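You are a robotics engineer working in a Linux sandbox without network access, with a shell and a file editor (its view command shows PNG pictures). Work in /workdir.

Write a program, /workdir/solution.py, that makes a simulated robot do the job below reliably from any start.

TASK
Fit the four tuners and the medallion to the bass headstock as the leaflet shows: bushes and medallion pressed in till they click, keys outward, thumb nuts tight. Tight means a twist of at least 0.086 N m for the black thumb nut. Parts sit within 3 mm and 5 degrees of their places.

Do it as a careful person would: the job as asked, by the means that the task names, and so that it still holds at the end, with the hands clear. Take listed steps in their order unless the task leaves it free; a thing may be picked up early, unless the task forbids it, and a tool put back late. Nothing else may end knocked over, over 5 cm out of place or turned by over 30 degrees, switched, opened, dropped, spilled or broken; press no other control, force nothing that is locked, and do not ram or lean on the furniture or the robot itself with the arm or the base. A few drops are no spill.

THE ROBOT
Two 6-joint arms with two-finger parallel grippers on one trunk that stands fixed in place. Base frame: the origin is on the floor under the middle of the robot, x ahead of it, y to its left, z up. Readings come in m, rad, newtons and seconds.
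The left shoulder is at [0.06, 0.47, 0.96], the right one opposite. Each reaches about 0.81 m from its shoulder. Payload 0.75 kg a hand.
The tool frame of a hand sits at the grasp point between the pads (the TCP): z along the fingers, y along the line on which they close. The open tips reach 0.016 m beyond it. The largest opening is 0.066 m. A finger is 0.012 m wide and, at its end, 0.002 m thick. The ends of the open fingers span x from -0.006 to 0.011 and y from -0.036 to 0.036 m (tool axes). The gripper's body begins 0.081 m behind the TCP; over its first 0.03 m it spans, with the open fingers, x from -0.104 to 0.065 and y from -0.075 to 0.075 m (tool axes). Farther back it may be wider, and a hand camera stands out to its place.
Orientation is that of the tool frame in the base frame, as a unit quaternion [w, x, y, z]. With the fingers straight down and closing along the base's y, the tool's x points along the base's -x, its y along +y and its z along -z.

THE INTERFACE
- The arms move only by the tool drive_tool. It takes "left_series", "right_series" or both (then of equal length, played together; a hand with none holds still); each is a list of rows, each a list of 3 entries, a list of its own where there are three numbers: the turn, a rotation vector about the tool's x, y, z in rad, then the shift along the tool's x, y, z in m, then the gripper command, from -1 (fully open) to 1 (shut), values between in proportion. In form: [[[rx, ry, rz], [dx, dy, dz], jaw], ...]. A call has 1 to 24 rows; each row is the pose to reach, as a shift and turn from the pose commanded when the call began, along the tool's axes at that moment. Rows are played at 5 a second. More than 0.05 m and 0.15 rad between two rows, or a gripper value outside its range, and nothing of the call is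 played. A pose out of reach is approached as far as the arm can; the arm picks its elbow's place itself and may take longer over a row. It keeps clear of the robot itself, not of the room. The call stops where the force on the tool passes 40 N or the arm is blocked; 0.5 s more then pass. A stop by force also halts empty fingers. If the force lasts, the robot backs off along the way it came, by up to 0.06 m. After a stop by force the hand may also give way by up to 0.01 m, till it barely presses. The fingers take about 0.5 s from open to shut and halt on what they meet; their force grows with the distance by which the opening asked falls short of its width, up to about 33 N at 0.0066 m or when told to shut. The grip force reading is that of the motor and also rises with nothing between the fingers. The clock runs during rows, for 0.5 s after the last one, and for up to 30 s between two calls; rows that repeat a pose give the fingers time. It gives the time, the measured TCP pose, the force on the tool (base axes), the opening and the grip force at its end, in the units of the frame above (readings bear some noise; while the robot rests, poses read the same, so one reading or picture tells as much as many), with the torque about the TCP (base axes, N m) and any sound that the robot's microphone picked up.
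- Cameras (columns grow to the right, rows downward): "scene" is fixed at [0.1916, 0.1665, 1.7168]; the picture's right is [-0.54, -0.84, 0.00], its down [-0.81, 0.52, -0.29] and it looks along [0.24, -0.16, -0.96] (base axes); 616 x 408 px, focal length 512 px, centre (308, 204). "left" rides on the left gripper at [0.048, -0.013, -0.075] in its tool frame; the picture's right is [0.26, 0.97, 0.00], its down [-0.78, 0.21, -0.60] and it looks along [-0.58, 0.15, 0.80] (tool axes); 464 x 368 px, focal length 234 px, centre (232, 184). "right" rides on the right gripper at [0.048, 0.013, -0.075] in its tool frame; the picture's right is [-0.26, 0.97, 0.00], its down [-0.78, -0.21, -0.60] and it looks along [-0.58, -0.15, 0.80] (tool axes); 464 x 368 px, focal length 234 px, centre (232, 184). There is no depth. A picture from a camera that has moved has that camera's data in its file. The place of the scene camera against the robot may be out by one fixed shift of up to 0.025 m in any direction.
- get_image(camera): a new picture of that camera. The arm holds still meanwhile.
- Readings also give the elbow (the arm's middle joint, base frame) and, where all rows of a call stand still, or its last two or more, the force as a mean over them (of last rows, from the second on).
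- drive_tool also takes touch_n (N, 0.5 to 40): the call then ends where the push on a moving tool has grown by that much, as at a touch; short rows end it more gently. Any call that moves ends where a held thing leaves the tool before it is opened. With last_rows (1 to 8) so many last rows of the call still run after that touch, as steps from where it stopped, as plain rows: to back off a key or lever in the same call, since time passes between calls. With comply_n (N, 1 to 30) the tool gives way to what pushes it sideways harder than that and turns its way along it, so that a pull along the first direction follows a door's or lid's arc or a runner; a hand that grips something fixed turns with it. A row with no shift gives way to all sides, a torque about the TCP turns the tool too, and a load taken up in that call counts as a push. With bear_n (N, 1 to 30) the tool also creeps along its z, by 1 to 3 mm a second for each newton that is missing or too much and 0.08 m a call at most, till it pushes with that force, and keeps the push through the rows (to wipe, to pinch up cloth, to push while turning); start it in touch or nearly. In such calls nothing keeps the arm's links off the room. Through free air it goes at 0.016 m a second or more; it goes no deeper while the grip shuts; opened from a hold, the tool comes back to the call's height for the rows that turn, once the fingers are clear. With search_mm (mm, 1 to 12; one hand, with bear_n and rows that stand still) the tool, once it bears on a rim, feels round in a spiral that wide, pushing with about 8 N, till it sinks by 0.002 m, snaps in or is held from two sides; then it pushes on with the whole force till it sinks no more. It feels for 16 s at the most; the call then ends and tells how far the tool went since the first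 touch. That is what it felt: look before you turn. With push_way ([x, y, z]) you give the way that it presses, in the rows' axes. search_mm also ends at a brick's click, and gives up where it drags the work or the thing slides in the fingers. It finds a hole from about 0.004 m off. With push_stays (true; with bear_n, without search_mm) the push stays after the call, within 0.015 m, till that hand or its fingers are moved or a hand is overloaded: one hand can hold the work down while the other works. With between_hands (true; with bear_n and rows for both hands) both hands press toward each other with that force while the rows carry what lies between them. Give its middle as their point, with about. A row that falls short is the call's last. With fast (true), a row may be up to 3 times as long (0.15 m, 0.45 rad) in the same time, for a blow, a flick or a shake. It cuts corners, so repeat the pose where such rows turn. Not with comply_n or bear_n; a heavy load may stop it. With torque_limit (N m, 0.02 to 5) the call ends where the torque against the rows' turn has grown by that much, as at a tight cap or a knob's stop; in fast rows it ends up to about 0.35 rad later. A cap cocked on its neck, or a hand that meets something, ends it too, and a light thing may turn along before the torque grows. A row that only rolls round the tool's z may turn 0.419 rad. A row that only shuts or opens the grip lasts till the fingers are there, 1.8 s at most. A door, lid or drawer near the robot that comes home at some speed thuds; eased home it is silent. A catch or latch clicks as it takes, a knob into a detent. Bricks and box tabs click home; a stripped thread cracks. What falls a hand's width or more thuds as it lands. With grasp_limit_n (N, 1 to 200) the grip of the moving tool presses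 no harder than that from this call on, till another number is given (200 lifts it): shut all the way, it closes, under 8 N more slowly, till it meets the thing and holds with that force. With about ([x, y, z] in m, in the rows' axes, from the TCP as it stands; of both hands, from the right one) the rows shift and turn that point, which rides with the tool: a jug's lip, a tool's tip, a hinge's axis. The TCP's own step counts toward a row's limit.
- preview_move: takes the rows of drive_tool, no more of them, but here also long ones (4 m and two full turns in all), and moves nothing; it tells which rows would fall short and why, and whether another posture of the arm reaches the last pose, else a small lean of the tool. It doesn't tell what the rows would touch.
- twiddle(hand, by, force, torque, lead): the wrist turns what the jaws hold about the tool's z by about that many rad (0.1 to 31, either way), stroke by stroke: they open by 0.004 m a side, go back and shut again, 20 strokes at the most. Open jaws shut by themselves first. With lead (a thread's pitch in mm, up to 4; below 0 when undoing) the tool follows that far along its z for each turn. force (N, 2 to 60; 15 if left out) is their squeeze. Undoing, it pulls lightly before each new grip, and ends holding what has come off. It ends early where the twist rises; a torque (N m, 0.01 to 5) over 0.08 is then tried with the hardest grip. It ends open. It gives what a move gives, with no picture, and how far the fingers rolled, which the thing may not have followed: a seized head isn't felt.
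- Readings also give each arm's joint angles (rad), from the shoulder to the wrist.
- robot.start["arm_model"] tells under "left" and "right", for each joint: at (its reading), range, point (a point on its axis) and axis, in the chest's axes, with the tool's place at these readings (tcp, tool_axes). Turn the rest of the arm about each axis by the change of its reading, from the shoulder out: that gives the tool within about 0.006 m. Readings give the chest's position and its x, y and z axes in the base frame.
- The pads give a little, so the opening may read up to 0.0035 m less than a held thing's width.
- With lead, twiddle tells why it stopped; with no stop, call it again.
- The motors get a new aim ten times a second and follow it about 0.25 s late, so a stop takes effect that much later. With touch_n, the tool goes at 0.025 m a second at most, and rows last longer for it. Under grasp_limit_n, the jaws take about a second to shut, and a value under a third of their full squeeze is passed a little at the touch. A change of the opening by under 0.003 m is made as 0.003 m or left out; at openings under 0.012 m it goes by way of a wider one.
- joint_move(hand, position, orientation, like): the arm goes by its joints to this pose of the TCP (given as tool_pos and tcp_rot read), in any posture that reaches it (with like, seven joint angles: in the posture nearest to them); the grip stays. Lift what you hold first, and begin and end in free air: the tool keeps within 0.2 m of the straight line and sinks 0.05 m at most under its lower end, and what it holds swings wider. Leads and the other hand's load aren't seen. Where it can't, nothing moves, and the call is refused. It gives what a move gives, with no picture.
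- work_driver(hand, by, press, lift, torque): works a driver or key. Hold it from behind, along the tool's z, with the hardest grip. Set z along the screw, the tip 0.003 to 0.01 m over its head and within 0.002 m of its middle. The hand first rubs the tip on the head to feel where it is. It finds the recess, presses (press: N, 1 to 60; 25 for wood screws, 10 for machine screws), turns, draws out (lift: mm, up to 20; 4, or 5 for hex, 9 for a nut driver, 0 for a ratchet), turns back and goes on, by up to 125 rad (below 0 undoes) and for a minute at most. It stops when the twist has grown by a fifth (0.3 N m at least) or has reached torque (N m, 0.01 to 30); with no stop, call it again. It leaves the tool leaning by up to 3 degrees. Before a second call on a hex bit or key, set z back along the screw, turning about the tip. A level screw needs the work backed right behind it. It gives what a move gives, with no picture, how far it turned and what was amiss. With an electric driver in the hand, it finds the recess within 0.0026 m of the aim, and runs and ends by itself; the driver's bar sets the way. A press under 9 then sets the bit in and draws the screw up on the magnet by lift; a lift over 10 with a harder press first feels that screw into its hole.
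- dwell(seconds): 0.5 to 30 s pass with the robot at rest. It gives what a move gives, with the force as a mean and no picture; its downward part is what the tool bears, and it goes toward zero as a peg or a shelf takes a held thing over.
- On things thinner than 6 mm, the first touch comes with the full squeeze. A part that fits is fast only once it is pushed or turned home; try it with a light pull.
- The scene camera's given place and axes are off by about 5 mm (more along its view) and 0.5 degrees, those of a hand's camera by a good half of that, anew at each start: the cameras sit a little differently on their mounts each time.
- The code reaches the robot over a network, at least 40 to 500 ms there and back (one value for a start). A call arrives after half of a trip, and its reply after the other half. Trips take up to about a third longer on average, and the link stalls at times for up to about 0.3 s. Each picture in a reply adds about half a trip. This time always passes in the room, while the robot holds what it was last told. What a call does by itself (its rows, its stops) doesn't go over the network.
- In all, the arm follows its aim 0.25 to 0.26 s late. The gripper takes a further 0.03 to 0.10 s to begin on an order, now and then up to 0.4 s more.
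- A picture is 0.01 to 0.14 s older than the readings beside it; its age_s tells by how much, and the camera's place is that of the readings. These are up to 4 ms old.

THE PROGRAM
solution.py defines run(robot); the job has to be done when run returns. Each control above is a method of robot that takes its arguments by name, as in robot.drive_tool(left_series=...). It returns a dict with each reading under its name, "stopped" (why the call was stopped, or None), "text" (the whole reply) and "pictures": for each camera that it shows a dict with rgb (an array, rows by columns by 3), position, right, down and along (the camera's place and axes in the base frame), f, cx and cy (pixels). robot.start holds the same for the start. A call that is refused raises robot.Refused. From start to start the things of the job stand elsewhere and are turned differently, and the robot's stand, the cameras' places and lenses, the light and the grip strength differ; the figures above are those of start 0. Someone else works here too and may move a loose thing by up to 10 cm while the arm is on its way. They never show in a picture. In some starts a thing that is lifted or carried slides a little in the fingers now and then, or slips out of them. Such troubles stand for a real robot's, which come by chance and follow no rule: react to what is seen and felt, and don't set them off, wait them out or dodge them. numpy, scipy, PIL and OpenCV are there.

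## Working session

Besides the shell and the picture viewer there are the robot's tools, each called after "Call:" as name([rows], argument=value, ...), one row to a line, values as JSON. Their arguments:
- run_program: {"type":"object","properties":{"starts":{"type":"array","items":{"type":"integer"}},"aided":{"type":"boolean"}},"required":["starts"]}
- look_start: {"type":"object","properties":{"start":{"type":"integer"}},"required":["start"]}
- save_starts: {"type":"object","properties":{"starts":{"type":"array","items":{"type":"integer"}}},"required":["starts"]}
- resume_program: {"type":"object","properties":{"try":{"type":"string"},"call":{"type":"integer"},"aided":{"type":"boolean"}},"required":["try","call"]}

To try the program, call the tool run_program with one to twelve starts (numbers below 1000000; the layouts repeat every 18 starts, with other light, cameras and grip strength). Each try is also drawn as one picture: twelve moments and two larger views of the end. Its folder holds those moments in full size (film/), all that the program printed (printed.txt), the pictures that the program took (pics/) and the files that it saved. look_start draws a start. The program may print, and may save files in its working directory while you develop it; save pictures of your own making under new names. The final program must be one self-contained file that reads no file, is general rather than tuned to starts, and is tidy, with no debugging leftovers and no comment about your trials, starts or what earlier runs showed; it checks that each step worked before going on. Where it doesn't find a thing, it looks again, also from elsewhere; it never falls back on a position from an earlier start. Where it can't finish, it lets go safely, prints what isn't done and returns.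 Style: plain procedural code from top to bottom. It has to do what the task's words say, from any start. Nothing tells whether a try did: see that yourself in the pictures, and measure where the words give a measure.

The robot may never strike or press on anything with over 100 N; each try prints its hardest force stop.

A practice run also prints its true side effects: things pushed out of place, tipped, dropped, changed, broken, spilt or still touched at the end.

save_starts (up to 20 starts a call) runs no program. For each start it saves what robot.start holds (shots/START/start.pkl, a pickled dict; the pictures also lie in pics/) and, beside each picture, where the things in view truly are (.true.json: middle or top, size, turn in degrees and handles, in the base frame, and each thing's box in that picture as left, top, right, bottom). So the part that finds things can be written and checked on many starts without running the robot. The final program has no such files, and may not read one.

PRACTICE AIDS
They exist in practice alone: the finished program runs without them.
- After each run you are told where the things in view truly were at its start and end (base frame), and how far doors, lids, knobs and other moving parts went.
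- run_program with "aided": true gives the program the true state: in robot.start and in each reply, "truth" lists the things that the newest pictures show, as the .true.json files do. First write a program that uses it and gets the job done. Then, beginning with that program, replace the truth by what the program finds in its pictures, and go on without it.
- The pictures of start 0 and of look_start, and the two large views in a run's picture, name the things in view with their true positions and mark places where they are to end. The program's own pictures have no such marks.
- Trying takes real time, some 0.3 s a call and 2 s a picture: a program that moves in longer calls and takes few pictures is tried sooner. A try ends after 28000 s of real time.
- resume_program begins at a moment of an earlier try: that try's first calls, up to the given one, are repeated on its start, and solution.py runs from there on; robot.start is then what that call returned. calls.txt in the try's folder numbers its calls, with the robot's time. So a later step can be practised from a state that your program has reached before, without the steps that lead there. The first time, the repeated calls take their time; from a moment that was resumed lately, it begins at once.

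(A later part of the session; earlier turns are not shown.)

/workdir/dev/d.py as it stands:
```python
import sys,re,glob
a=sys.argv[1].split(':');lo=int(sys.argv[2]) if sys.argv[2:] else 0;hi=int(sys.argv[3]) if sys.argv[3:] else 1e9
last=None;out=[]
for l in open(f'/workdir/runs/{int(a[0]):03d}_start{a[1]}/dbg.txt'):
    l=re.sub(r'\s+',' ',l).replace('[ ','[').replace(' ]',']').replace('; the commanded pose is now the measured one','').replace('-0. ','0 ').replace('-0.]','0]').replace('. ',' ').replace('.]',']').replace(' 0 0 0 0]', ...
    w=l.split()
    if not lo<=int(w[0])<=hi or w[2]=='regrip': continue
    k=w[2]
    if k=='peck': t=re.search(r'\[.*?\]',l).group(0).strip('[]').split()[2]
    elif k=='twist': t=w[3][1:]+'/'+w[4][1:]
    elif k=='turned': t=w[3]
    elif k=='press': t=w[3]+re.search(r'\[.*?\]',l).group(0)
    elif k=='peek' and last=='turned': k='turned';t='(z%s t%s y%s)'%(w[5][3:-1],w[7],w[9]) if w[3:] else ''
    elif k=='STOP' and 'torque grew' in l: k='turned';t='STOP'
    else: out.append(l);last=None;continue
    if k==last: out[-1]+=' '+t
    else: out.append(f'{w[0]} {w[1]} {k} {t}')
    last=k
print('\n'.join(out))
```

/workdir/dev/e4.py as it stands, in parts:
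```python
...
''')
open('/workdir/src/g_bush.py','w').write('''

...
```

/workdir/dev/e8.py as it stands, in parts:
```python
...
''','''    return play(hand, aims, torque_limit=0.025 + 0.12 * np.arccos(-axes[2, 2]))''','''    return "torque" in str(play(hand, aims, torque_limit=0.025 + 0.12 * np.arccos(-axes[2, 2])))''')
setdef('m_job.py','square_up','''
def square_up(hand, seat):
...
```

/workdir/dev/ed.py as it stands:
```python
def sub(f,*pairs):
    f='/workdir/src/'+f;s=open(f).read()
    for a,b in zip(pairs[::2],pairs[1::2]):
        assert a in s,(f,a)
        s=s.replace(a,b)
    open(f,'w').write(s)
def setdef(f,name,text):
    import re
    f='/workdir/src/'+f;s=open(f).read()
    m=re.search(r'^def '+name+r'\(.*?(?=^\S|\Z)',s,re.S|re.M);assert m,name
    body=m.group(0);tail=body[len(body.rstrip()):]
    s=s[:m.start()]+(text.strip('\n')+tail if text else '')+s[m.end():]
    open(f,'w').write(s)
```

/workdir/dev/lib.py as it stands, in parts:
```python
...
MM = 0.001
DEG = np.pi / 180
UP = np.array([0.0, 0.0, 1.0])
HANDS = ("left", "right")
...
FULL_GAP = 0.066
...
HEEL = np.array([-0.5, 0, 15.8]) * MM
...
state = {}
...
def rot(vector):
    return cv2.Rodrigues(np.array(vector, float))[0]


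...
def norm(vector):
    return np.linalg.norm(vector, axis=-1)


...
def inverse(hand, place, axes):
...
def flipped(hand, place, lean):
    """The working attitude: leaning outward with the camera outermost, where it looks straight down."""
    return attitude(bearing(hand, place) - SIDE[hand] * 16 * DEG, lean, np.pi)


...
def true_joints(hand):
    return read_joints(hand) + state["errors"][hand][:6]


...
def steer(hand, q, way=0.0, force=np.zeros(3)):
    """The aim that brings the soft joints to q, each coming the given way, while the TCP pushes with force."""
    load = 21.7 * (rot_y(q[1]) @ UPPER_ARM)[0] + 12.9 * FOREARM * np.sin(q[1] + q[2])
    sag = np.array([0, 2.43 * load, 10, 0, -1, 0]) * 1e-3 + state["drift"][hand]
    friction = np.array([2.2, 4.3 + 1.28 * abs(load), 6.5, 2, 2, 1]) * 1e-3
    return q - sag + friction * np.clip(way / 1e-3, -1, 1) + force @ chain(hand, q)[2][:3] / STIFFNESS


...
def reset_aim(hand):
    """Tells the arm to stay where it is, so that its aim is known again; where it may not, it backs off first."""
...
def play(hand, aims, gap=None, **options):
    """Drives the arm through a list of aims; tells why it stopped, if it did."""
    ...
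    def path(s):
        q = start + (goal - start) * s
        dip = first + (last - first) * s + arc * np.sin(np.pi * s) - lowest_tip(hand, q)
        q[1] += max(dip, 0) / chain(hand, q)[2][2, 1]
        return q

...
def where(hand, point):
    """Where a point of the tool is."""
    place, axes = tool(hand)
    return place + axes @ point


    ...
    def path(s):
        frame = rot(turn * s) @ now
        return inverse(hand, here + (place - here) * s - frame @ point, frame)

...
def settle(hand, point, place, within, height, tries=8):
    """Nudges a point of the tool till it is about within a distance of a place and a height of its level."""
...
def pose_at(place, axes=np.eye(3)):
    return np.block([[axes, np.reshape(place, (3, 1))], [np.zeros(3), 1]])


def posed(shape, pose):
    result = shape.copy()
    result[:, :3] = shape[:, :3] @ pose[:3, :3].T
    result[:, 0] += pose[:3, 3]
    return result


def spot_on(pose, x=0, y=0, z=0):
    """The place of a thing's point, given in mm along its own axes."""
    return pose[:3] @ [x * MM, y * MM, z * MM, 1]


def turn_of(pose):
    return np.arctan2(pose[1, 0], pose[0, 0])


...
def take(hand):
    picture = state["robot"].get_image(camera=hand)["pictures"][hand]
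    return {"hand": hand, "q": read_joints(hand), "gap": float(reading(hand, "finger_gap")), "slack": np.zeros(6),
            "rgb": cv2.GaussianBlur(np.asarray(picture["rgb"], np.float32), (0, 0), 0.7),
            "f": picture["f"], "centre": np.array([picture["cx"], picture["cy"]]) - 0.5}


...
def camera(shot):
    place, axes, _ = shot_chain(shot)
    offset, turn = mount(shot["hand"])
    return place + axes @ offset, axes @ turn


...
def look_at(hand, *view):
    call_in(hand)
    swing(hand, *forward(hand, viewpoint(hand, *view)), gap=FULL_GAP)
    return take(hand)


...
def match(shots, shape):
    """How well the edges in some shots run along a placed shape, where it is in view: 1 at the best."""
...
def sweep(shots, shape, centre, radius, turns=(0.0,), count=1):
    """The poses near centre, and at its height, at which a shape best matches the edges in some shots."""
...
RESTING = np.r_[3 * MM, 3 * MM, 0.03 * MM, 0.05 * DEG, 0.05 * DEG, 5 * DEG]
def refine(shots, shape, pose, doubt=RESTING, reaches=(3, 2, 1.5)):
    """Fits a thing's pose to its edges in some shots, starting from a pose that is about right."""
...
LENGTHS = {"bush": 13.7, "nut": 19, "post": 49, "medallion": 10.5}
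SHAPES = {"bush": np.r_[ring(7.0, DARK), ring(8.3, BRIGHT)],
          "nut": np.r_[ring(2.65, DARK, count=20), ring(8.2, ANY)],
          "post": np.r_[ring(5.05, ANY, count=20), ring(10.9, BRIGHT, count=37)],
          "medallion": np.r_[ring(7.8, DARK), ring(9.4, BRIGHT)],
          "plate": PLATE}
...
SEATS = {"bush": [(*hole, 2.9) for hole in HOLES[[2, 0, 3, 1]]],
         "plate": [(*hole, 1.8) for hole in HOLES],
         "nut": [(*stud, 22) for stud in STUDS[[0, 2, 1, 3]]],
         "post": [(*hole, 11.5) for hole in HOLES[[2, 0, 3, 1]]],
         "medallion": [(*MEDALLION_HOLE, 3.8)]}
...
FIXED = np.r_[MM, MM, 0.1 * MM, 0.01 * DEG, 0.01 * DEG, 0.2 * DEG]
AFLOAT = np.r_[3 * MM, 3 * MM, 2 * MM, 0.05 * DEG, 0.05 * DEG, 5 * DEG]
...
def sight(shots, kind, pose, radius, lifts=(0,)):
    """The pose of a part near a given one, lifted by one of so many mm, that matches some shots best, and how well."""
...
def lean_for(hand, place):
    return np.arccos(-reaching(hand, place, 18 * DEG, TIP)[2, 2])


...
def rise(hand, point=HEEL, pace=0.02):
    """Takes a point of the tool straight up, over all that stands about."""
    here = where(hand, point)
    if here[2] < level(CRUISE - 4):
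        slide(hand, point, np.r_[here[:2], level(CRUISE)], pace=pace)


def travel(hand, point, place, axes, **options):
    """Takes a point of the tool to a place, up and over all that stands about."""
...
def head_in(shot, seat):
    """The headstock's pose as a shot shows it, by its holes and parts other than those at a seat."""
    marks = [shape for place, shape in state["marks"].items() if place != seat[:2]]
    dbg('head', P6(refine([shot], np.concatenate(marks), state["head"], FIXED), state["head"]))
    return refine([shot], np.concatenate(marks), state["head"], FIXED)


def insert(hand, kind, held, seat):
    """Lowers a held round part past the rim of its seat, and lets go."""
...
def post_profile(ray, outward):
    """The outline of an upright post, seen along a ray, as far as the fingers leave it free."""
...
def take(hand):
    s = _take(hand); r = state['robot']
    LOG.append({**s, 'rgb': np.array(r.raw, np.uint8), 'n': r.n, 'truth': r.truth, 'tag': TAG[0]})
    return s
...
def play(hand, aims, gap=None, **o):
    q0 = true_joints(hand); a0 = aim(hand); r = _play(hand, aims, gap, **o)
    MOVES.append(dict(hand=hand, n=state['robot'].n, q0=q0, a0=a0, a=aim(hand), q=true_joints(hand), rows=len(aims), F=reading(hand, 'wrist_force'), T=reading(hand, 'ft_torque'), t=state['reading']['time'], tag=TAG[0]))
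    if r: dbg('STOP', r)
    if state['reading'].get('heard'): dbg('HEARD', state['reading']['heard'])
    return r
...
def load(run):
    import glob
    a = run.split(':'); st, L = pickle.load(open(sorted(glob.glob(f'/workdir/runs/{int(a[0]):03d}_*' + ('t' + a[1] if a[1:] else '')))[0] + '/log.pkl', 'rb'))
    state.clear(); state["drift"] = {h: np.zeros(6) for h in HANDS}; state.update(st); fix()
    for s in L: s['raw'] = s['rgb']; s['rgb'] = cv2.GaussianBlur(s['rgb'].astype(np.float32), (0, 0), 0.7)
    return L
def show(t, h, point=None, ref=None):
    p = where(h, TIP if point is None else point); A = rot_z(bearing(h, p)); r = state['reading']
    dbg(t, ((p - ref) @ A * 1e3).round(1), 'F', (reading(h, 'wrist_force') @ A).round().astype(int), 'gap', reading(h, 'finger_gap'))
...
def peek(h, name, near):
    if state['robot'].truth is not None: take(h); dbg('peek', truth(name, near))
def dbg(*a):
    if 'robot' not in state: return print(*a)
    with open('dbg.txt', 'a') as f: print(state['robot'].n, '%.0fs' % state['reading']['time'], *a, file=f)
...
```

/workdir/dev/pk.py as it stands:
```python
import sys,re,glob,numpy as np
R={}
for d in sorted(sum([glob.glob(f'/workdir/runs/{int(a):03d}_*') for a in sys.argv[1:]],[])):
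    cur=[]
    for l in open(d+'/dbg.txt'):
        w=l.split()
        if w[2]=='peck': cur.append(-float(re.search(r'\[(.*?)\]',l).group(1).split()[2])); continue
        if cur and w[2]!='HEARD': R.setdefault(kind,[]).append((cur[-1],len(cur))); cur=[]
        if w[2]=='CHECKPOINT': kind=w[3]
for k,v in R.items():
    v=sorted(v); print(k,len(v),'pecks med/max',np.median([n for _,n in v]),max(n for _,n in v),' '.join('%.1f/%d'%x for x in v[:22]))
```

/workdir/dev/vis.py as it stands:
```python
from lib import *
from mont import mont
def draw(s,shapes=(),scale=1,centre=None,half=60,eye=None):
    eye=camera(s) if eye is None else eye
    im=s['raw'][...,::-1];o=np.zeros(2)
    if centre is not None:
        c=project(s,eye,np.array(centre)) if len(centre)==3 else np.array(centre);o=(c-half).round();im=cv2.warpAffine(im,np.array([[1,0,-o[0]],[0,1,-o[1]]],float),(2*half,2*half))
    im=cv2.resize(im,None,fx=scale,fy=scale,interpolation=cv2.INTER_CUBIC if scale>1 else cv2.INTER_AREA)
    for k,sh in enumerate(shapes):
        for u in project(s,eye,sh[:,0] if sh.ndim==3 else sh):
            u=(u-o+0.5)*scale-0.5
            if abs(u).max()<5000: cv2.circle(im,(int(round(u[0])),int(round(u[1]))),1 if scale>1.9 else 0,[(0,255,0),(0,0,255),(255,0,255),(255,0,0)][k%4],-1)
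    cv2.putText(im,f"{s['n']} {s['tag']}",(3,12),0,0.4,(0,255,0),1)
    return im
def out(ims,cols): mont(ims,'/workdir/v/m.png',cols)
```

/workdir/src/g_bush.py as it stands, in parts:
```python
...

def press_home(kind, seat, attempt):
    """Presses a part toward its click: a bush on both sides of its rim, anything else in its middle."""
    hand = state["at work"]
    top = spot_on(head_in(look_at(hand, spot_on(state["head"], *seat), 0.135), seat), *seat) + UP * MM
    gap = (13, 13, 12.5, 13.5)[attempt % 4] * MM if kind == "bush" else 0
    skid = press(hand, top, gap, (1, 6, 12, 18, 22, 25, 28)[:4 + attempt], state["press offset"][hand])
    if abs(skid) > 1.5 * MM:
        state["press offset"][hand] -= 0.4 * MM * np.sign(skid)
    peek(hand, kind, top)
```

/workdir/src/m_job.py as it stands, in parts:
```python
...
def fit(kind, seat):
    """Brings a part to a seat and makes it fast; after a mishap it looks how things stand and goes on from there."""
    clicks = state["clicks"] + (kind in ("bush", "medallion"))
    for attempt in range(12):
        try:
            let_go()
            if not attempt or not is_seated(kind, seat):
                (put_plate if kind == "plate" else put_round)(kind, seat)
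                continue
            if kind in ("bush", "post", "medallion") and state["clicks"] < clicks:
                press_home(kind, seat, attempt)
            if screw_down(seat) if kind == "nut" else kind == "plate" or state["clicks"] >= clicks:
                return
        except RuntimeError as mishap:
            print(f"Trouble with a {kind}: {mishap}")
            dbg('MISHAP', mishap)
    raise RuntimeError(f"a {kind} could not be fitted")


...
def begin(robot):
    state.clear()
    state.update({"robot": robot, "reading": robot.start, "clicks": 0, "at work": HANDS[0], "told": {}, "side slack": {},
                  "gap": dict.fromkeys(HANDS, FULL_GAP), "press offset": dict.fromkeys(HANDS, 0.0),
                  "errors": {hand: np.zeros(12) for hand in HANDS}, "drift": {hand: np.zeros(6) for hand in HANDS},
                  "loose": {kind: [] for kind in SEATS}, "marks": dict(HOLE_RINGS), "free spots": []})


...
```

View /workdir/v/m.png

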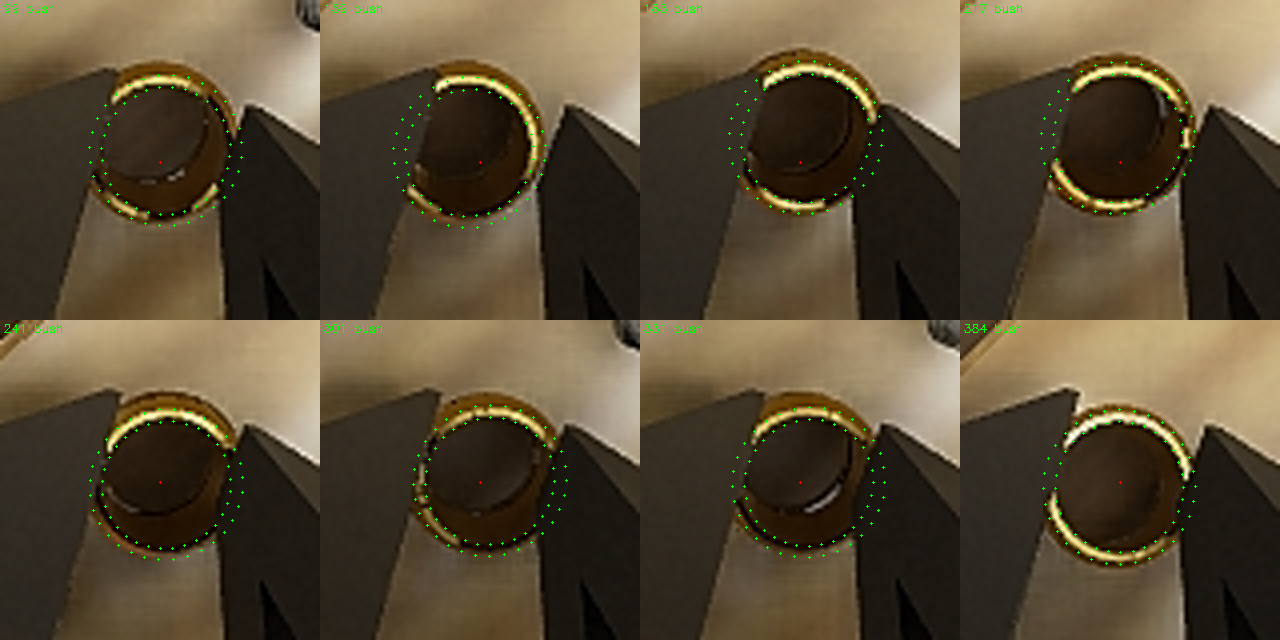

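```bash
cd /workdir && grep -E "^(31[7-9]|32[0-9]) " runs/047_start24/dbg.txt | cut -c1-150; grep -h " press [0-9]" runs/046_start*/dbg.txt | sed -E 's/.* press ([0-9]+) .* F \[([^]]*)\].*/\1 \2/' | awk '{n[$1]++; x[$1]+=$2; z[$1]+=$4; m=sqrt($2*$2+$3*$3+$4*$4); if(m>M[$1])M[$1]=m} END{for(k in n) print k,n[k],x[k]/n[k],z[k]/n[k],M[k]}' | sort -n; python dev/pk.py 46
```

```text
317 417s SEEN over [ 0.6 -1.5  2.5] read [ 0.2 -0.3  2.7] gap 0.0129 F [-3 -2  0]
319 419s SEEN 1 [ 0.  -1.3  1.4] read [-0.2  0.2  1.7] gap 0.0131 F [-11  -5   3]
321 420s SEEN 6 [-0.4 -1.3  0.3] read [-0.7  0.4  0.4] gap 0.0133 F [-8 -3  9]
323 422s SEEN 12 [-1.6 -1.  -0.2] read [-1.4  0.4 -0.7] gap 0.0136 F [-8 -2 18]
326 426s STOP stopped in row 3 (left hand): the force on the tool passed its limit at 40 N (the readings are from after the stop); the commanded pose 
327 426s SEEN 18 [-0.4 -0.8  1.2] read [-0.6  0.6  0.7] gap 0.0129 F [ 4  1 -1]
1 49 -3.77551 3.5102 14.5945
6 49 -3.06122 10.0612 17.0587
12 48 1.0625 16.4792 20.8087
18 14 4.28571 22.4286 28.8617
22 6 7 27.3333 31.4166
bush 35 pecks med/max 6.0 16 -0.6/5 3.9/15 4.3/15 4.3/16 4.3/16 4.4/7 4.4/7 4.4/10 4.4/16 4.6/3 4.6/4 4.7/6 4.8/6 4.8/7 4.9/6 4.9/7 4.9/9 5.0/3 5.0/9 5.1/4 5.3/4 5.3/6
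plate 72 pecks med/max 3.0 12 -1.0/1 -0.9/2 -0.8/1 -0.7/1 -0.5/3 -0.2/1 -0.2/2 -0.1/3 -0.1/12 -0.0/2 0.4/2 3.2/3 3.4/4 3.5/2 3.5/7 3.6/1 3.6/6 3.6/8 3.7/1 3.7/3 3.7/3 3.7/4
nut 33 pecks med/max 6.0 28 1.7/17 2.4/14 2.5/20 2.5/22 2.6/24 3.0/28 3.7/15 4.2/5 4.6/3 4.6/5 4.8/6 4.8/6 5.0/4 5.1/4 5.2/4 5.2/5 5.2/5 5.2/6 5.5/6 5.7/4 5.8/4 5.8/8
post 42 pecks med/max 11.0 37 0.6/14 0.7/11 0.8/13 0.8/17 0.9/19 1.1/13 1.1/16 1.6/15 1.6/17 1.7/15 1.8/18 2.7/20 2.8/22 3.0/24 14.6/37 15.1/8 15.2/12 15.2/20 15.3/7 15.4/6 15.4/16 15.5/9
medallion 8 pecks med/max 6.5 17 3.2/17 3.4/17 3.9/3 4.0/3 4.0/7 4.0/8 4.1/6 4.9/5
```

```bash
cd /workdir/dev && cat > e10.py <<'E'
from ed import *
setdef('g_bush.py','press','''
def press(hand, top, gap, forces):
    """Presses the fingertips on a top, or parted on a bush's rim, harder and harder till it clicks or they skid."""
    axes, clicks = flipped(hand, top, lean_for(hand, top)), state["clicks"]
    travel(hand, HEEL, top + UP * 6 * MM, axes, gap=gap)
    for _ in range(3):
        settle(hand, HEEL, top + UP * 1.5 * MM, 0.35 * MM, 0.7 * MM)
        if gap:
            top = spot_on(sight([take(hand)], "bush", pose_at(top), 2.5 * MM)[0])
        show('over', hand, HEEL, top)
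        if norm((where(hand, HEEL) - top)[:2]) < 0.6 * MM:
            break
    q, against_skid = true_joints(hand), np.zeros(3)
    for force in forces:
        stopped = play(hand, [steer(hand, q, np.eye(6)[1], against_skid - UP * force)] * 4)
        skid = (where(hand, HEEL) - top) * [1, 1, 0]
        show('press %d' % force, hand, HEEL, top)
        if stopped or state["clicks"] > clicks or norm(skid @ axes * [0.5, 1, 0.5]) > (1.3 if gap else 2.2) * MM:
            break
        against_skid -= skid * 700
    play(hand, [steer(hand, inverse(hand, top + UP * 7 * MM - axes @ HEEL, axes))] * 2)
    reset_aim(hand)
    rise(hand)
''')
setdef('g_bush.py','press_home','''
def press_home(kind, seat, attempt):
    hand = state["at work"]
    top = spot_on(head_in(look_at(hand, spot_on(state["head"], *seat), 0.135), seat), *seat) + UP * MM
    press(hand, top, 13 * MM if kind == "bush" else 0, (1, 5, 9, 12, 15, 18, 21, 24, 26, 28)[:6 + attempt])
    peek(hand, kind, top)
''')
sub('m_job.py','''"gap": dict.fromkeys(HANDS, FULL_GAP), "press offset": dict.fromkeys(HANDS, 0.0),
''','''"gap": dict.fromkeys(HANDS, FULL_GAP),
''')
E
python e10.py; cd ..; cat > dev/u5.py <<'E'
import sys,re; sys.path.insert(0,'dev')
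from vis import *
# how far head_in is from a fit with a wider capture range
for r in sys.argv[1:]:
    L=load(r); a=r.split(':')
    ns=[int(l.split()[0]) for l in open(f'runs/{int(a[0]):03d}_start{a[1]}/dbg.txt') if l.split()[2]=='head']
    import glob
    cks=sorted(int(re.findall(r'ck_(\d+)',f)[0]) for f in glob.glob(f'runs/{int(a[0]):03d}_start{a[1]}/ck_*'))
    D=[];o=[]
    for s in L:
        if s['n'] in ns:
            ck=max(c for c in cks if c<s['n']); M=pickle.load(open(f'runs/{int(a[0]):03d}_start{a[1]}/ck_{ck}.pkl','rb'))['marks']
            kind,seat=[(k,t) for k in SEATS for t in SEATS[k]][cks.index(ck)-1]
            marks=np.concatenate([sh for p,sh in M.items() if p!=seat[:2]])
            A=refine([s],marks,state['head'],FIXED)
            B=refine([s],marks,sweep([s],marks,spot_on(state['head']),4*MM,[turn_of(state['head'])])[0],FIXED)
            d=norm(spot_on(A,*seat)-spot_on(B,*seat))/MM; D.append((d,norm(spot_on(B,*seat)-spot_on(state['head'],*seat))/MM))
            if d>0.4: o.append(f"{s['n']}{kind[:2]} {d:.1f}/{D[-1][1]:.1f} {match([s],posed(marks,A)):.2f}>{match([s],posed(marks,B)):.2f}")
    D=np.array(D); print(r,len(D),'shift med/90/max',np.percentile(D[:,1],[50,90,100]),' | '.join(o))
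E
python dev/u5.py 46:17 46:18 46:20 46:22 46:24 46:25 46:26 47:25
```

```text
46:17 47 shift med/90/max [0.38 0.94 4.13] 467pl 4.1/4.1 0.04>0.16
46:18 51 shift med/90/max [0.62 1.04 3.76] 499pl 3.6/3.8 0.15>0.24
46:20 54 shift med/90/max [0.31 0.86 4.22] 512pl 4.0/4.2 0.11>0.16
46:22 49 shift med/90/max [0.37 0.8  3.39] 444pl 3.4/3.4 0.03>0.17
46:24 55 shift med/90/max [0.47 1.04 4.29] 530pl 4.1/4.3 0.15>0.21
46:25 58 shift med/90/max [0.53 1.18 4.56] 469pl 1.6/1.7 0.55>0.74 | 471pl 2.1/1.7 0.45>0.73 | 531pl 4.6/4.6 0.05>0.15 | 866nu 1.0/1.5 0.48>0.50
46:26 57 shift med/90/max [0.35 1.02 3.95] 250bu 0.8/0.7 0.45>0.50 | 467pl 3.9/3.9 0.02>0.15
47:25 20 shift med/90/max [0.59 1.4  2.44] 178bu 1.4/2.4 0.81>0.91 | 361bu 0.5/0.7 0.38>0.40
```

```bash
cd /workdir && python dev/d.py 46:22 1090 1260 | cut -c1-210 | grep -vE " (sight|at |head|FETCH|held)"
```

```text
1097 2080s hold [-0.4 -0.7] 0.84 tilt 0.0 gap 0.0212 [0.441, -0.123, 0.769] tilt 1 yaw -90.0
1101 2088s hold [0.1 -0.1 0 0 0 -0.1] 0.74 tilt 0.4 gap 0.021 [0.553, 0.088, 0.818] tilt 1 yaw -70.0
1113 2122s swing [0 -1.5 -1] 0.49 [0.554, 0.087, 0.828] tilt 1 yaw -70.0
1115 2124s hold [-0.1 -0.1] 0.76 tilt 0.3 gap 0.021 [0.554, 0.085, 0.819] tilt 2 yaw -71.0
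1116 2126s peck 4 2.3 1.6 -0.2 -1.2 -1.2 -1.3 -1.3 -1 -1 -1 -1 -1 -1 -1 -1.1
1132 2149s hold [-0.1 0.1 0 0 0 -0.1] 0.81 tilt 0.6 gap 0.021 [0.555, 0.086, 0.812] tilt 5 yaw -68.0
1132 2149s askew 1.3
1134 2151s hold [-0.1 0 0 0 0 -0.2] 0.8 tilt 0.5 gap 0.021 [0.555, 0.086, 0.818] tilt 6 yaw -69.0
1146 2184s swing [-0.4 0 5.4] 0.46 [0.555, 0.087, 0.828] tilt 5 yaw -68.0
1148 2186s hold [-0.1 0.1 0 0 0 -0.1] 0.79 tilt 0.4 gap 0.021 [0.552, 0.09, 0.819] tilt 1 yaw -69.0
1149 2188s peck 5.4 3.6 3.5 1 0.5 -0.8 -0.7 -1.5 -2.8 -3.2 -6.3 -7.1 -8 -8.5 -8.7 -9.8 -10 -11.5 -11.3 -11.7 -12.7 -13.1 -13.5 -13.3 -13.5 -13.6 -13.7 -13.9 -13.9 -14.3 -14.4 -14.5 -14.5 -14.7 -14.6 -14.7 -14.6
1186 2244s hold [0.1 0 0 0 0 0.1] 0.81 tilt 3.0 gap 0.021 [0.553, 0.089, 0.798] tilt 4 yaw -64.0
1186 2244s askew 2.0
1187 2246s HEARD pop
1195 2255s placed 0.63 [0.554, 0.088, 0.772] tilt 0 yaw -53.0
1207 2274s over [0.1 -0.1 2.3] F [6 1 0] gap 0.0
1208 2276s press 1[0.7 0 2.2] 6[0.7 0.2 1.6]
1210 2279s HEARD snap
1210 2279s press 12[0.4 0.1 0.8]
1214 2283s peek [0.554, 0.088, 0.772] tilt 0 yaw -53.0
1214 2283s CHECKPOINT post
1231 2308s hold [-0.2 -0.4] 0.85 tilt 0.0 gap 0.021 [0.441, -0.177, 0.769] tilt 0 yaw -90.0
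1235 2316s hold [0 0.1 0 0 0 0.2] 0.71 tilt 0.7 gap 0.021 [0.511, 0.036, 0.815] tilt 0 yaw -79.0
1246 2348s swing [0.8 -1.5 -1] 0.47 [0.51, 0.035, 0.821] tilt 0 yaw -80.0
1248 2349s hold [0.1 0] 0.76 tilt 0.2 gap 0.021 [0.511, 0.039, 0.814] tilt 1 yaw -79.0
1249 2352s peck -0.4 -1.9 -4 -6.9 -9.4 -13.5 -17.4
1256 2361s hold [0 0 0 0 0 0.1] 0.74 tilt 0.4 gap 0.021 [0.512, 0.038, 0.795] tilt 1 yaw -80.0
1256 2361s askew 0.9
```

```bash
cd /workdir && cat > dev/u6.py <<'E'
import sys,re,glob,numpy as np
for d in sorted(sum([glob.glob(f'/workdir/runs/{int(a):03d}_*') for a in sys.argv[1:]],[])):
    kind='';cur=[];o=[];sw=''
    for l in open(d+'/dbg.txt'):
        w=l.split()
        if w[2]=='CHECKPOINT': kind=w[3]; o.append('|') if kind=='post' else 0
        if kind!='post': continue
        if w[2]=='peck': cur.append(-float(re.search(r'\[(.*?)\]',l).group(1).split()[2])); continue
        if cur and w[2]!='HEARD': o.append(f"{sw}t{tilt}:{cur[-1]:.0f}/{len(cur)}"); cur=[]
        if w[2]=='swing': v=re.search(r'\[(.*?)\] ([0-9.]+)',l); sw='%.0f(%s)'%(float(v.group(1).split()[2]),v.group(2)[1:])
        if w[2]=='hold': m=re.search(r'tilt (\d+) yaw',l); tilt=m.group(1) if m else '?'
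        if w[2]=='FETCH': o.append(w[4][0]+w[6])
    print(d[-2:],' '.join(o))
E
python dev/u6.py 46
```

```text
17 | l26 -1(.47)t0:17/9 | l41 1(.59)t0:15/8 | r34 -3(.44)t2:19/9 | r39 2(.42)t2:15/6
18 | l25 -0(.54)t1:16/7 | l40 -1(.5)t2:16/11 | r32 r32 -3(.46)t2:17/6 | r36 1(.45)t2:16/9
20 | l27 2(.49)t1:18/11 | l43 1(.54)t0:15/16 | r32 0(.43)t1:15/7 | r37 0(.46)t2:1/13 2(.52)t2:2/15 -7(.46)t1:2/17 -2(.45)t2:3/20 -11(.4)t1:20/4
22 | l26 -1(.39)t1:15/12 | l41 -1(.49)t2:1/16 5(.46)t1:15/37 | r32 -1(.47)t1:17/7 | r36 -1(.4)t1:16/6
23 
24 | l27 1(.34)t1:17/11 | l42 -0(.51)t0:16/10 | r32 -1(.46)t0:16/8 | r37 1(.42)t2:1/13 -1(.46)t2:16/10
25 | l27 -1(.36)t3:2/18 7(.5)t0:16/18 | l43 1(.54)t0:15/20 | r32 -2(.44)t2:1/11 -1(.43)t2:2/15 1(.46)t2:3/22 -1(.45)t3:3/24 2(.35)t2:17/5 | r37 0(.5)t0:20/6
26 | l25 1(.39)t1:16/8 | l39 -3(.48)t4:1/14 3(.44)t2:1/17 -3(.45)t5:1/19 6(.47)t1:16/9 | r32 -1(.47)t1:17/6 | r37 -1(.57)t3:16/7
```

```bash
cd /workdir && cat > dev/u7.py <<'E'
import sys,re,glob,numpy as np
for d in sorted(sum([glob.glob(f'/workdir/runs/{int(a):03d}_*') for a in sys.argv[1:]],[])):
    kind='';cur=[];o=[];sw=''
    for l in open(d+'/dbg.txt'):
        w=l.split()
        if w[2]=='CHECKPOINT': kind=w[3]
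        if kind!='post': continue
        if w[2]=='peck': cur.append(-float(re.search(r'\[(.*?)\]',l).group(1).split()[2])); continue
        if cur and w[2]!='HEARD': o.append(f"{sw}>{tilt}{'+' if cur[-1]>10 else 'x'}"); cur=[]
        if w[2]=='swing': v=re.search(r'\[(.*?)\] ([0-9.]+).*tilt (\d+)',l); sw='%.1f:%s,%s'%(float(v.group(1).split()[2]),tilt,v.group(3))
        if w[2]=='hold': m=re.search(r'tilt (\d+) yaw',l); tilt=m.group(1) if m else '?'
        if w[2]=='FETCH': o.append('|'+w[4][0])
    print(d[-2:],' '.join(o))
E
python dev/u7.py 46; cat > dev/u8.py <<'E'
import sys,re; sys.path.insert(0,'dev')
from vis import *
ims=[]
for r,pick in (('46:25',3),('46:26',1),('46:20',3),('46:22',1)):
    L=load(r); S=[s for s in L if 'post' in s]
    G=[[float(x) for x in re.search(r'\[(.*?)\]',l).group(1).split()] for l in open(f'runs/046_start{r[3:]}/dbg.txt') if ' swing ' in l]
    for s in S[3*pick:3*pick+3:2]:
        s['slack']=state['side slack'][s['hand']]; here,outw=s['post']; g=G[pick]
        sh=post_profile(here-camera(s)[0],outw)
        P=here+(g[0]*outw+g[1]*UP)*MM+sh[:,0]@rot(g[2]*np.cross(outw,UP)*DEG).T
        ims.append(draw(s,[P[::2]],4,here-UP*0.028,45))
out(ims,4)
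E
python dev/u8.py
```

```text
17 |l -0.6:0,1>0+ |l 0.6:0,1>0+ |r -2.6:1,1>2+ |r 1.8:1,1>2+
18 |l -0.2:1,1>1+ |l -1.4:1,0>2+ |r |r -3.4:2,2>2+ |r 1.4:1,1>2+
20 |l 1.8:1,1>1+ |l 1.0:1,1>0+ |r 0.2:1,1>1+ |r 0.2:0,2>2x 1.8:1,1>2x -7.0:6,7>1x -2.2:2,4>2x -11.4:8,9>1+
22 |l -0.6:1,1>1+ |l -1.0:1,1>2x 5.4:6,5>1+ |r -1.0:0,0>1+ |r -1.4:1,2>1+
23 
24 |l 0.6:1,1>1+ |l -0.2:1,0>0+ |r -0.6:0,1>0+ |r 1.4:1,1>2x -1.4:3,3>2+
25 |l -1.4:1,2>3x 6.6:6,6>0+ |l 1.0:2,1>0+ |r -2.2:0,1>2x -0.6:2,2>2x 0.6:2,2>2x -0.6:2,2>3x 1.8:4,4>2+ |r 0.2:0,0>0+
26 |l 0.6:1,1>1+ |l -3.0:2,2>4x 2.6:4,4>2x -3.0:1,1>5x 6.2:7,6>1+ |r -1.4:1,1>1+ |r -1.4:3,3>3+
```

View /workdir/v/m.png

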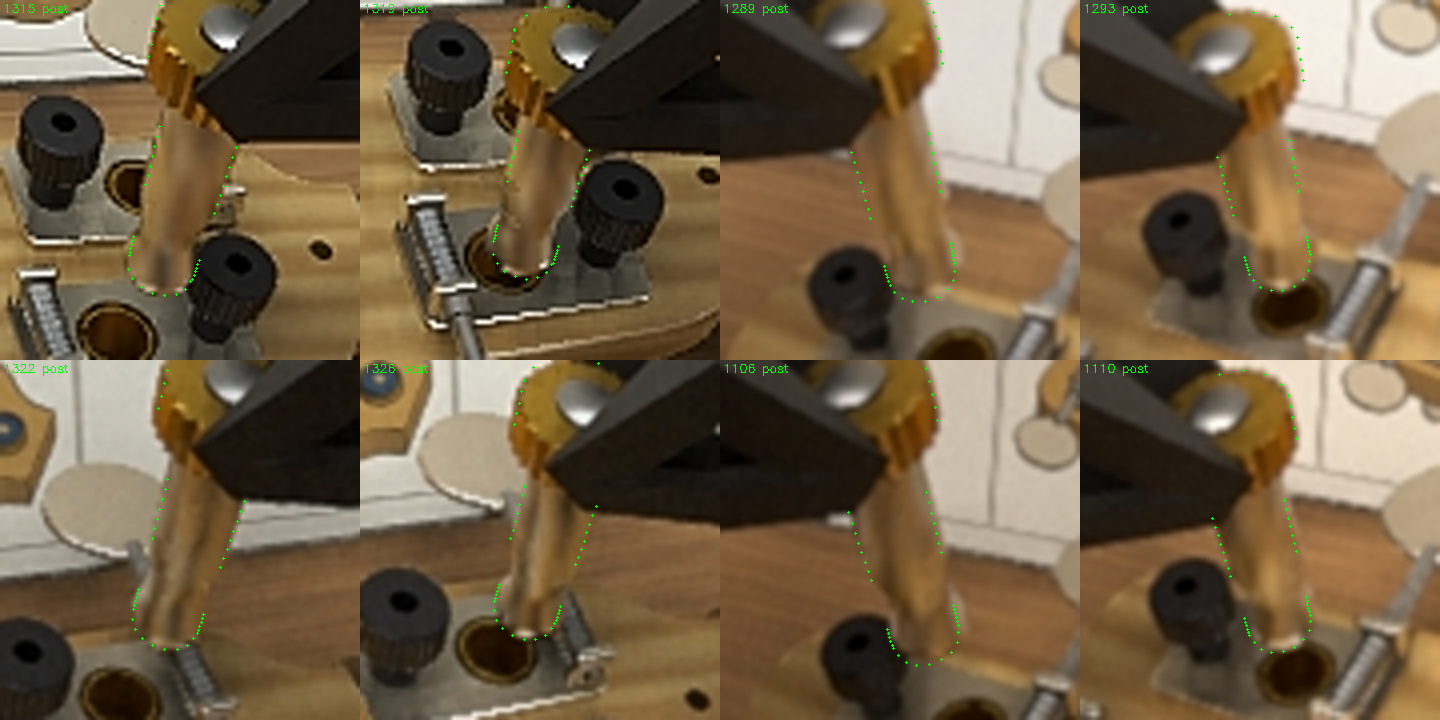

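```bash
cd /workdir && cat > dev/u9.py <<'E'
import sys,re,glob,numpy as np
K=sys.argv[1]
for d in sorted(sum([glob.glob(f'/workdir/runs/{int(a):03d}_*') for a in sys.argv[2:]],[])):
    kind='';cur=[];o=[];sw='';h='';hd=''
    for l in open(d+'/dbg.txt'):
        w=l.split()
        if w[2]=='CHECKPOINT': kind=w[3]
        if kind!=K: continue
        if w[2]=='peck': cur.append(-float(re.search(r'\[(.*?)\]',l).group(1).split()[2])); continue
        if w[2]=='head': hd=' '.join(re.search(r'\[(.*?)\]',l).group(1).split()[:2])
        if w[2]=='hold':
            m=re.search(r'truth \[(.*?)\] tilt (\d+)',l); h2=m.group(1).replace('0.','')+' t'+m.group(2) if m else '?'
            if cur and len(cur)>11: print(d[-2:],w[0],'head',hd,'|',h,'>',h2,'|',' '.join('%.1f'%c for c in cur[:14]),'..',cur[-1])
            cur=[];h=h2
E
python dev/u9.py nut 46; python dev/u9.py medallion 46; python dev/u9.py bush 46
```

```text
24 881 head 0.2 0.4 | 553, 039, 811 t1 > 554, 041, 802 t6 | -2.4 0.5 2.2 3.5 3.6 3.5 3.5 3.6 3.5 3.7 3.6 3.5 3.6 3.4 .. 3.7
26 984 head 0.1 -0.3 | 512, 015, 808 t1 > 512, 015, 801 t1 | -3.1 -1.8 2.2 2.4 2.2 2.2 2.3 2.1 2.3 2.3 2.2 2.4 2.3 2.4 .. 2.4
26 1004 head 0.2 -0.3 | 511, 015, 807 t1 > 512, 015, 801 t1 | -1.8 -0.1 2.1 2.1 2.1 2.0 2.0 2.3 2.3 2.2 2.2 1.6 2.3 2.3 .. 1.7
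26 1027 head 0. -0.3 | 512, 015, 806 t1 > 512, 015, 801 t0 | -1.6 -0.4 2.3 2.4 2.3 2.3 2.3 2.3 2.3 2.3 2.3 2.5 2.4 2.3 .. 2.5
26 1052 head 0.2 -0.3 | 511, 015, 804 t2 > 512, 015, 801 t1 | 1.4 2.4 2.4 2.3 2.4 2.3 2.3 2.1 2.2 2.3 2.6 2.6 2.1 2.3 .. 2.5
26 1079 head 0. -0.2 | 511, 015, 806 t1 > 512, 015, 801 t2 | 2.5 2.7 2.6 2.8 2.8 2.7 2.8 2.7 2.7 2.7 2.5 2.6 2.7 2.6 .. 2.6
26 1110 head 0.2 -0.1 | 511, 014, 808 t1 > 512, 015, 801 t2 | 0.6 2.9 3.0 3.0 3.0 2.9 3.1 3.1 3.0 3.0 3.1 3.1 3.0 3.1 .. 3.0
24 1401 head 0.3 -0.2 | ? > ? | -1.9 -0.6 -0.6 0.3 2.5 3.4 3.4 3.5 3.4 3.3 3.4 3.3 3.2 3.2 .. 3.2
24 1421 head 0.5 -0.3 | ? > ? | -1.0 1.4 3.4 3.5 3.5 3.3 3.5 3.3 3.4 3.5 3.5 3.4 3.4 3.3 .. 3.4
20 302 head 0.2 0.4 | 554, 017, 792 t1 > 554, 018, 786 t5 | 1.9 2.4 2.7 3.0 3.1 3.1 3.3 3.5 3.6 3.5 3.7 3.8 3.8 4.0 .. 4.3
20 340 head -0.1 0.1 | 554, 018, 794 t0 > 554, 018, 786 t2 | -1.8 0.6 2.8 2.8 2.9 3.7 3.8 3.8 3.8 3.9 3.8 3.8 3.8 4.1 .. 4.4
22 270 head -0.4 0.6 | 553, 017, 796 t2 > 554, 018, 787 t3 | -0.1 1.5 2.5 2.7 2.6 2.5 2.9 2.9 3.4 3.7 3.8 3.9 3.9 4.1 .. 4.3
23 256 head -0.8 0.2 | 554, 017, 796 t0 > 554, 018, 787 t1 | -2.1 1.4 2.7 3.6 3.6 3.6 3.5 2.9 3.1 3.3 3.4 3.4 3.8 3.8 .. 3.9
24 325 head 0.5 0.3 | 552, 018, 792 t2 > 554, 018, 786 t3 | 1.7 2.5 2.8 2.8 2.9 3.0 3.0 3.0 3.4 2.6 3.1 3.9 3.9 4.1 .. 4.3
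```

```bash
cd /workdir && cat > dev/u10.py <<'E'
import sys,re; sys.path.insert(0,'dev')
from vis import *
for r in sys.argv[1:]:
    L={s['n']:s for s in load(r)}; a=r.split(':'); R={}
    for l in open(f'runs/{int(a[0]):03d}_start{a[1]}/dbg.txt'):
        w=l.split()
        if w[2]=='CHECKPOINT': kind=w[3]
        if w[2]=='hold' and kind in('nut','bush','post'):
            m=re.search(r'truth \[(.*?)\]',l)
            if not m: continue
            c=np.array(eval(m.group(1)))
            if c[0]<0.49: continue
            top=c+UP*LENGTHS[kind]/2*MM; top=spot_on(state['head'],*(top-[0.533,0.063,0.784])/MM)
            s=L[int(w[0])]
            p=refine([s],SHAPES[kind],pose_at(top),RESTING,(8,5,3,2))
            p=refine([s],SHAPES[kind],p,AFLOAT*[1,1,3,1,1,1],(2,2,1.5))
            R.setdefault(kind+s['hand'][0],[]).append((p[2,3]-top[2])/MM)
    print(r,{k:'%.1f±%.1f'%(np.mean(v),np.std(v)) for k,v in R.items()})
E
python dev/u10.py 46:17 46:18 46:20 46:22 46:24 46:25 46:26
```

```text
46:17 {'bushl': '-0.0±1.7', 'nutl': '6.1±2.0', 'nutr': '6.8±0.0', 'postl': '-2.3±1.1', 'postr': '-2.4±0.6'}
46:18 {'bushl': '-1.7±0.4', 'nutl': '5.6±1.4', 'nutr': '7.0±0.3', 'postl': '-2.5±0.7', 'postr': '-2.7±0.5'}
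46:20 {'bushl': '-1.5±0.4', 'nutl': '6.5±1.6', 'nutr': '6.4±0.1', 'postl': '-2.7±0.6', 'postr': '-2.3±1.3'}
46:22 {'bushl': '-1.4±0.5', 'nutl': '5.1±1.6', 'nutr': '6.0±0.3', 'postl': '-2.3±0.9', 'postr': '-1.9±0.4'}
46:24 {'bushl': '-1.1±0.8', 'nutl': '5.7±2.7', 'nutr': '5.4±0.2', 'postl': '-2.8±0.7', 'postr': '-2.1±0.6'}
46:25 {'bushl': '-0.6±2.2', 'nutl': '4.6±1.5', 'nutr': '6.3±0.3', 'postl': '-2.3±0.7', 'postr': '-2.6±0.4'}
46:26 {'bushl': '-1.8±0.6', 'nutl': '5.7±1.6', 'nutr': '5.1±0.6', 'postl': '-1.7±0.8', 'postr': '-2.3±1.1'}
```

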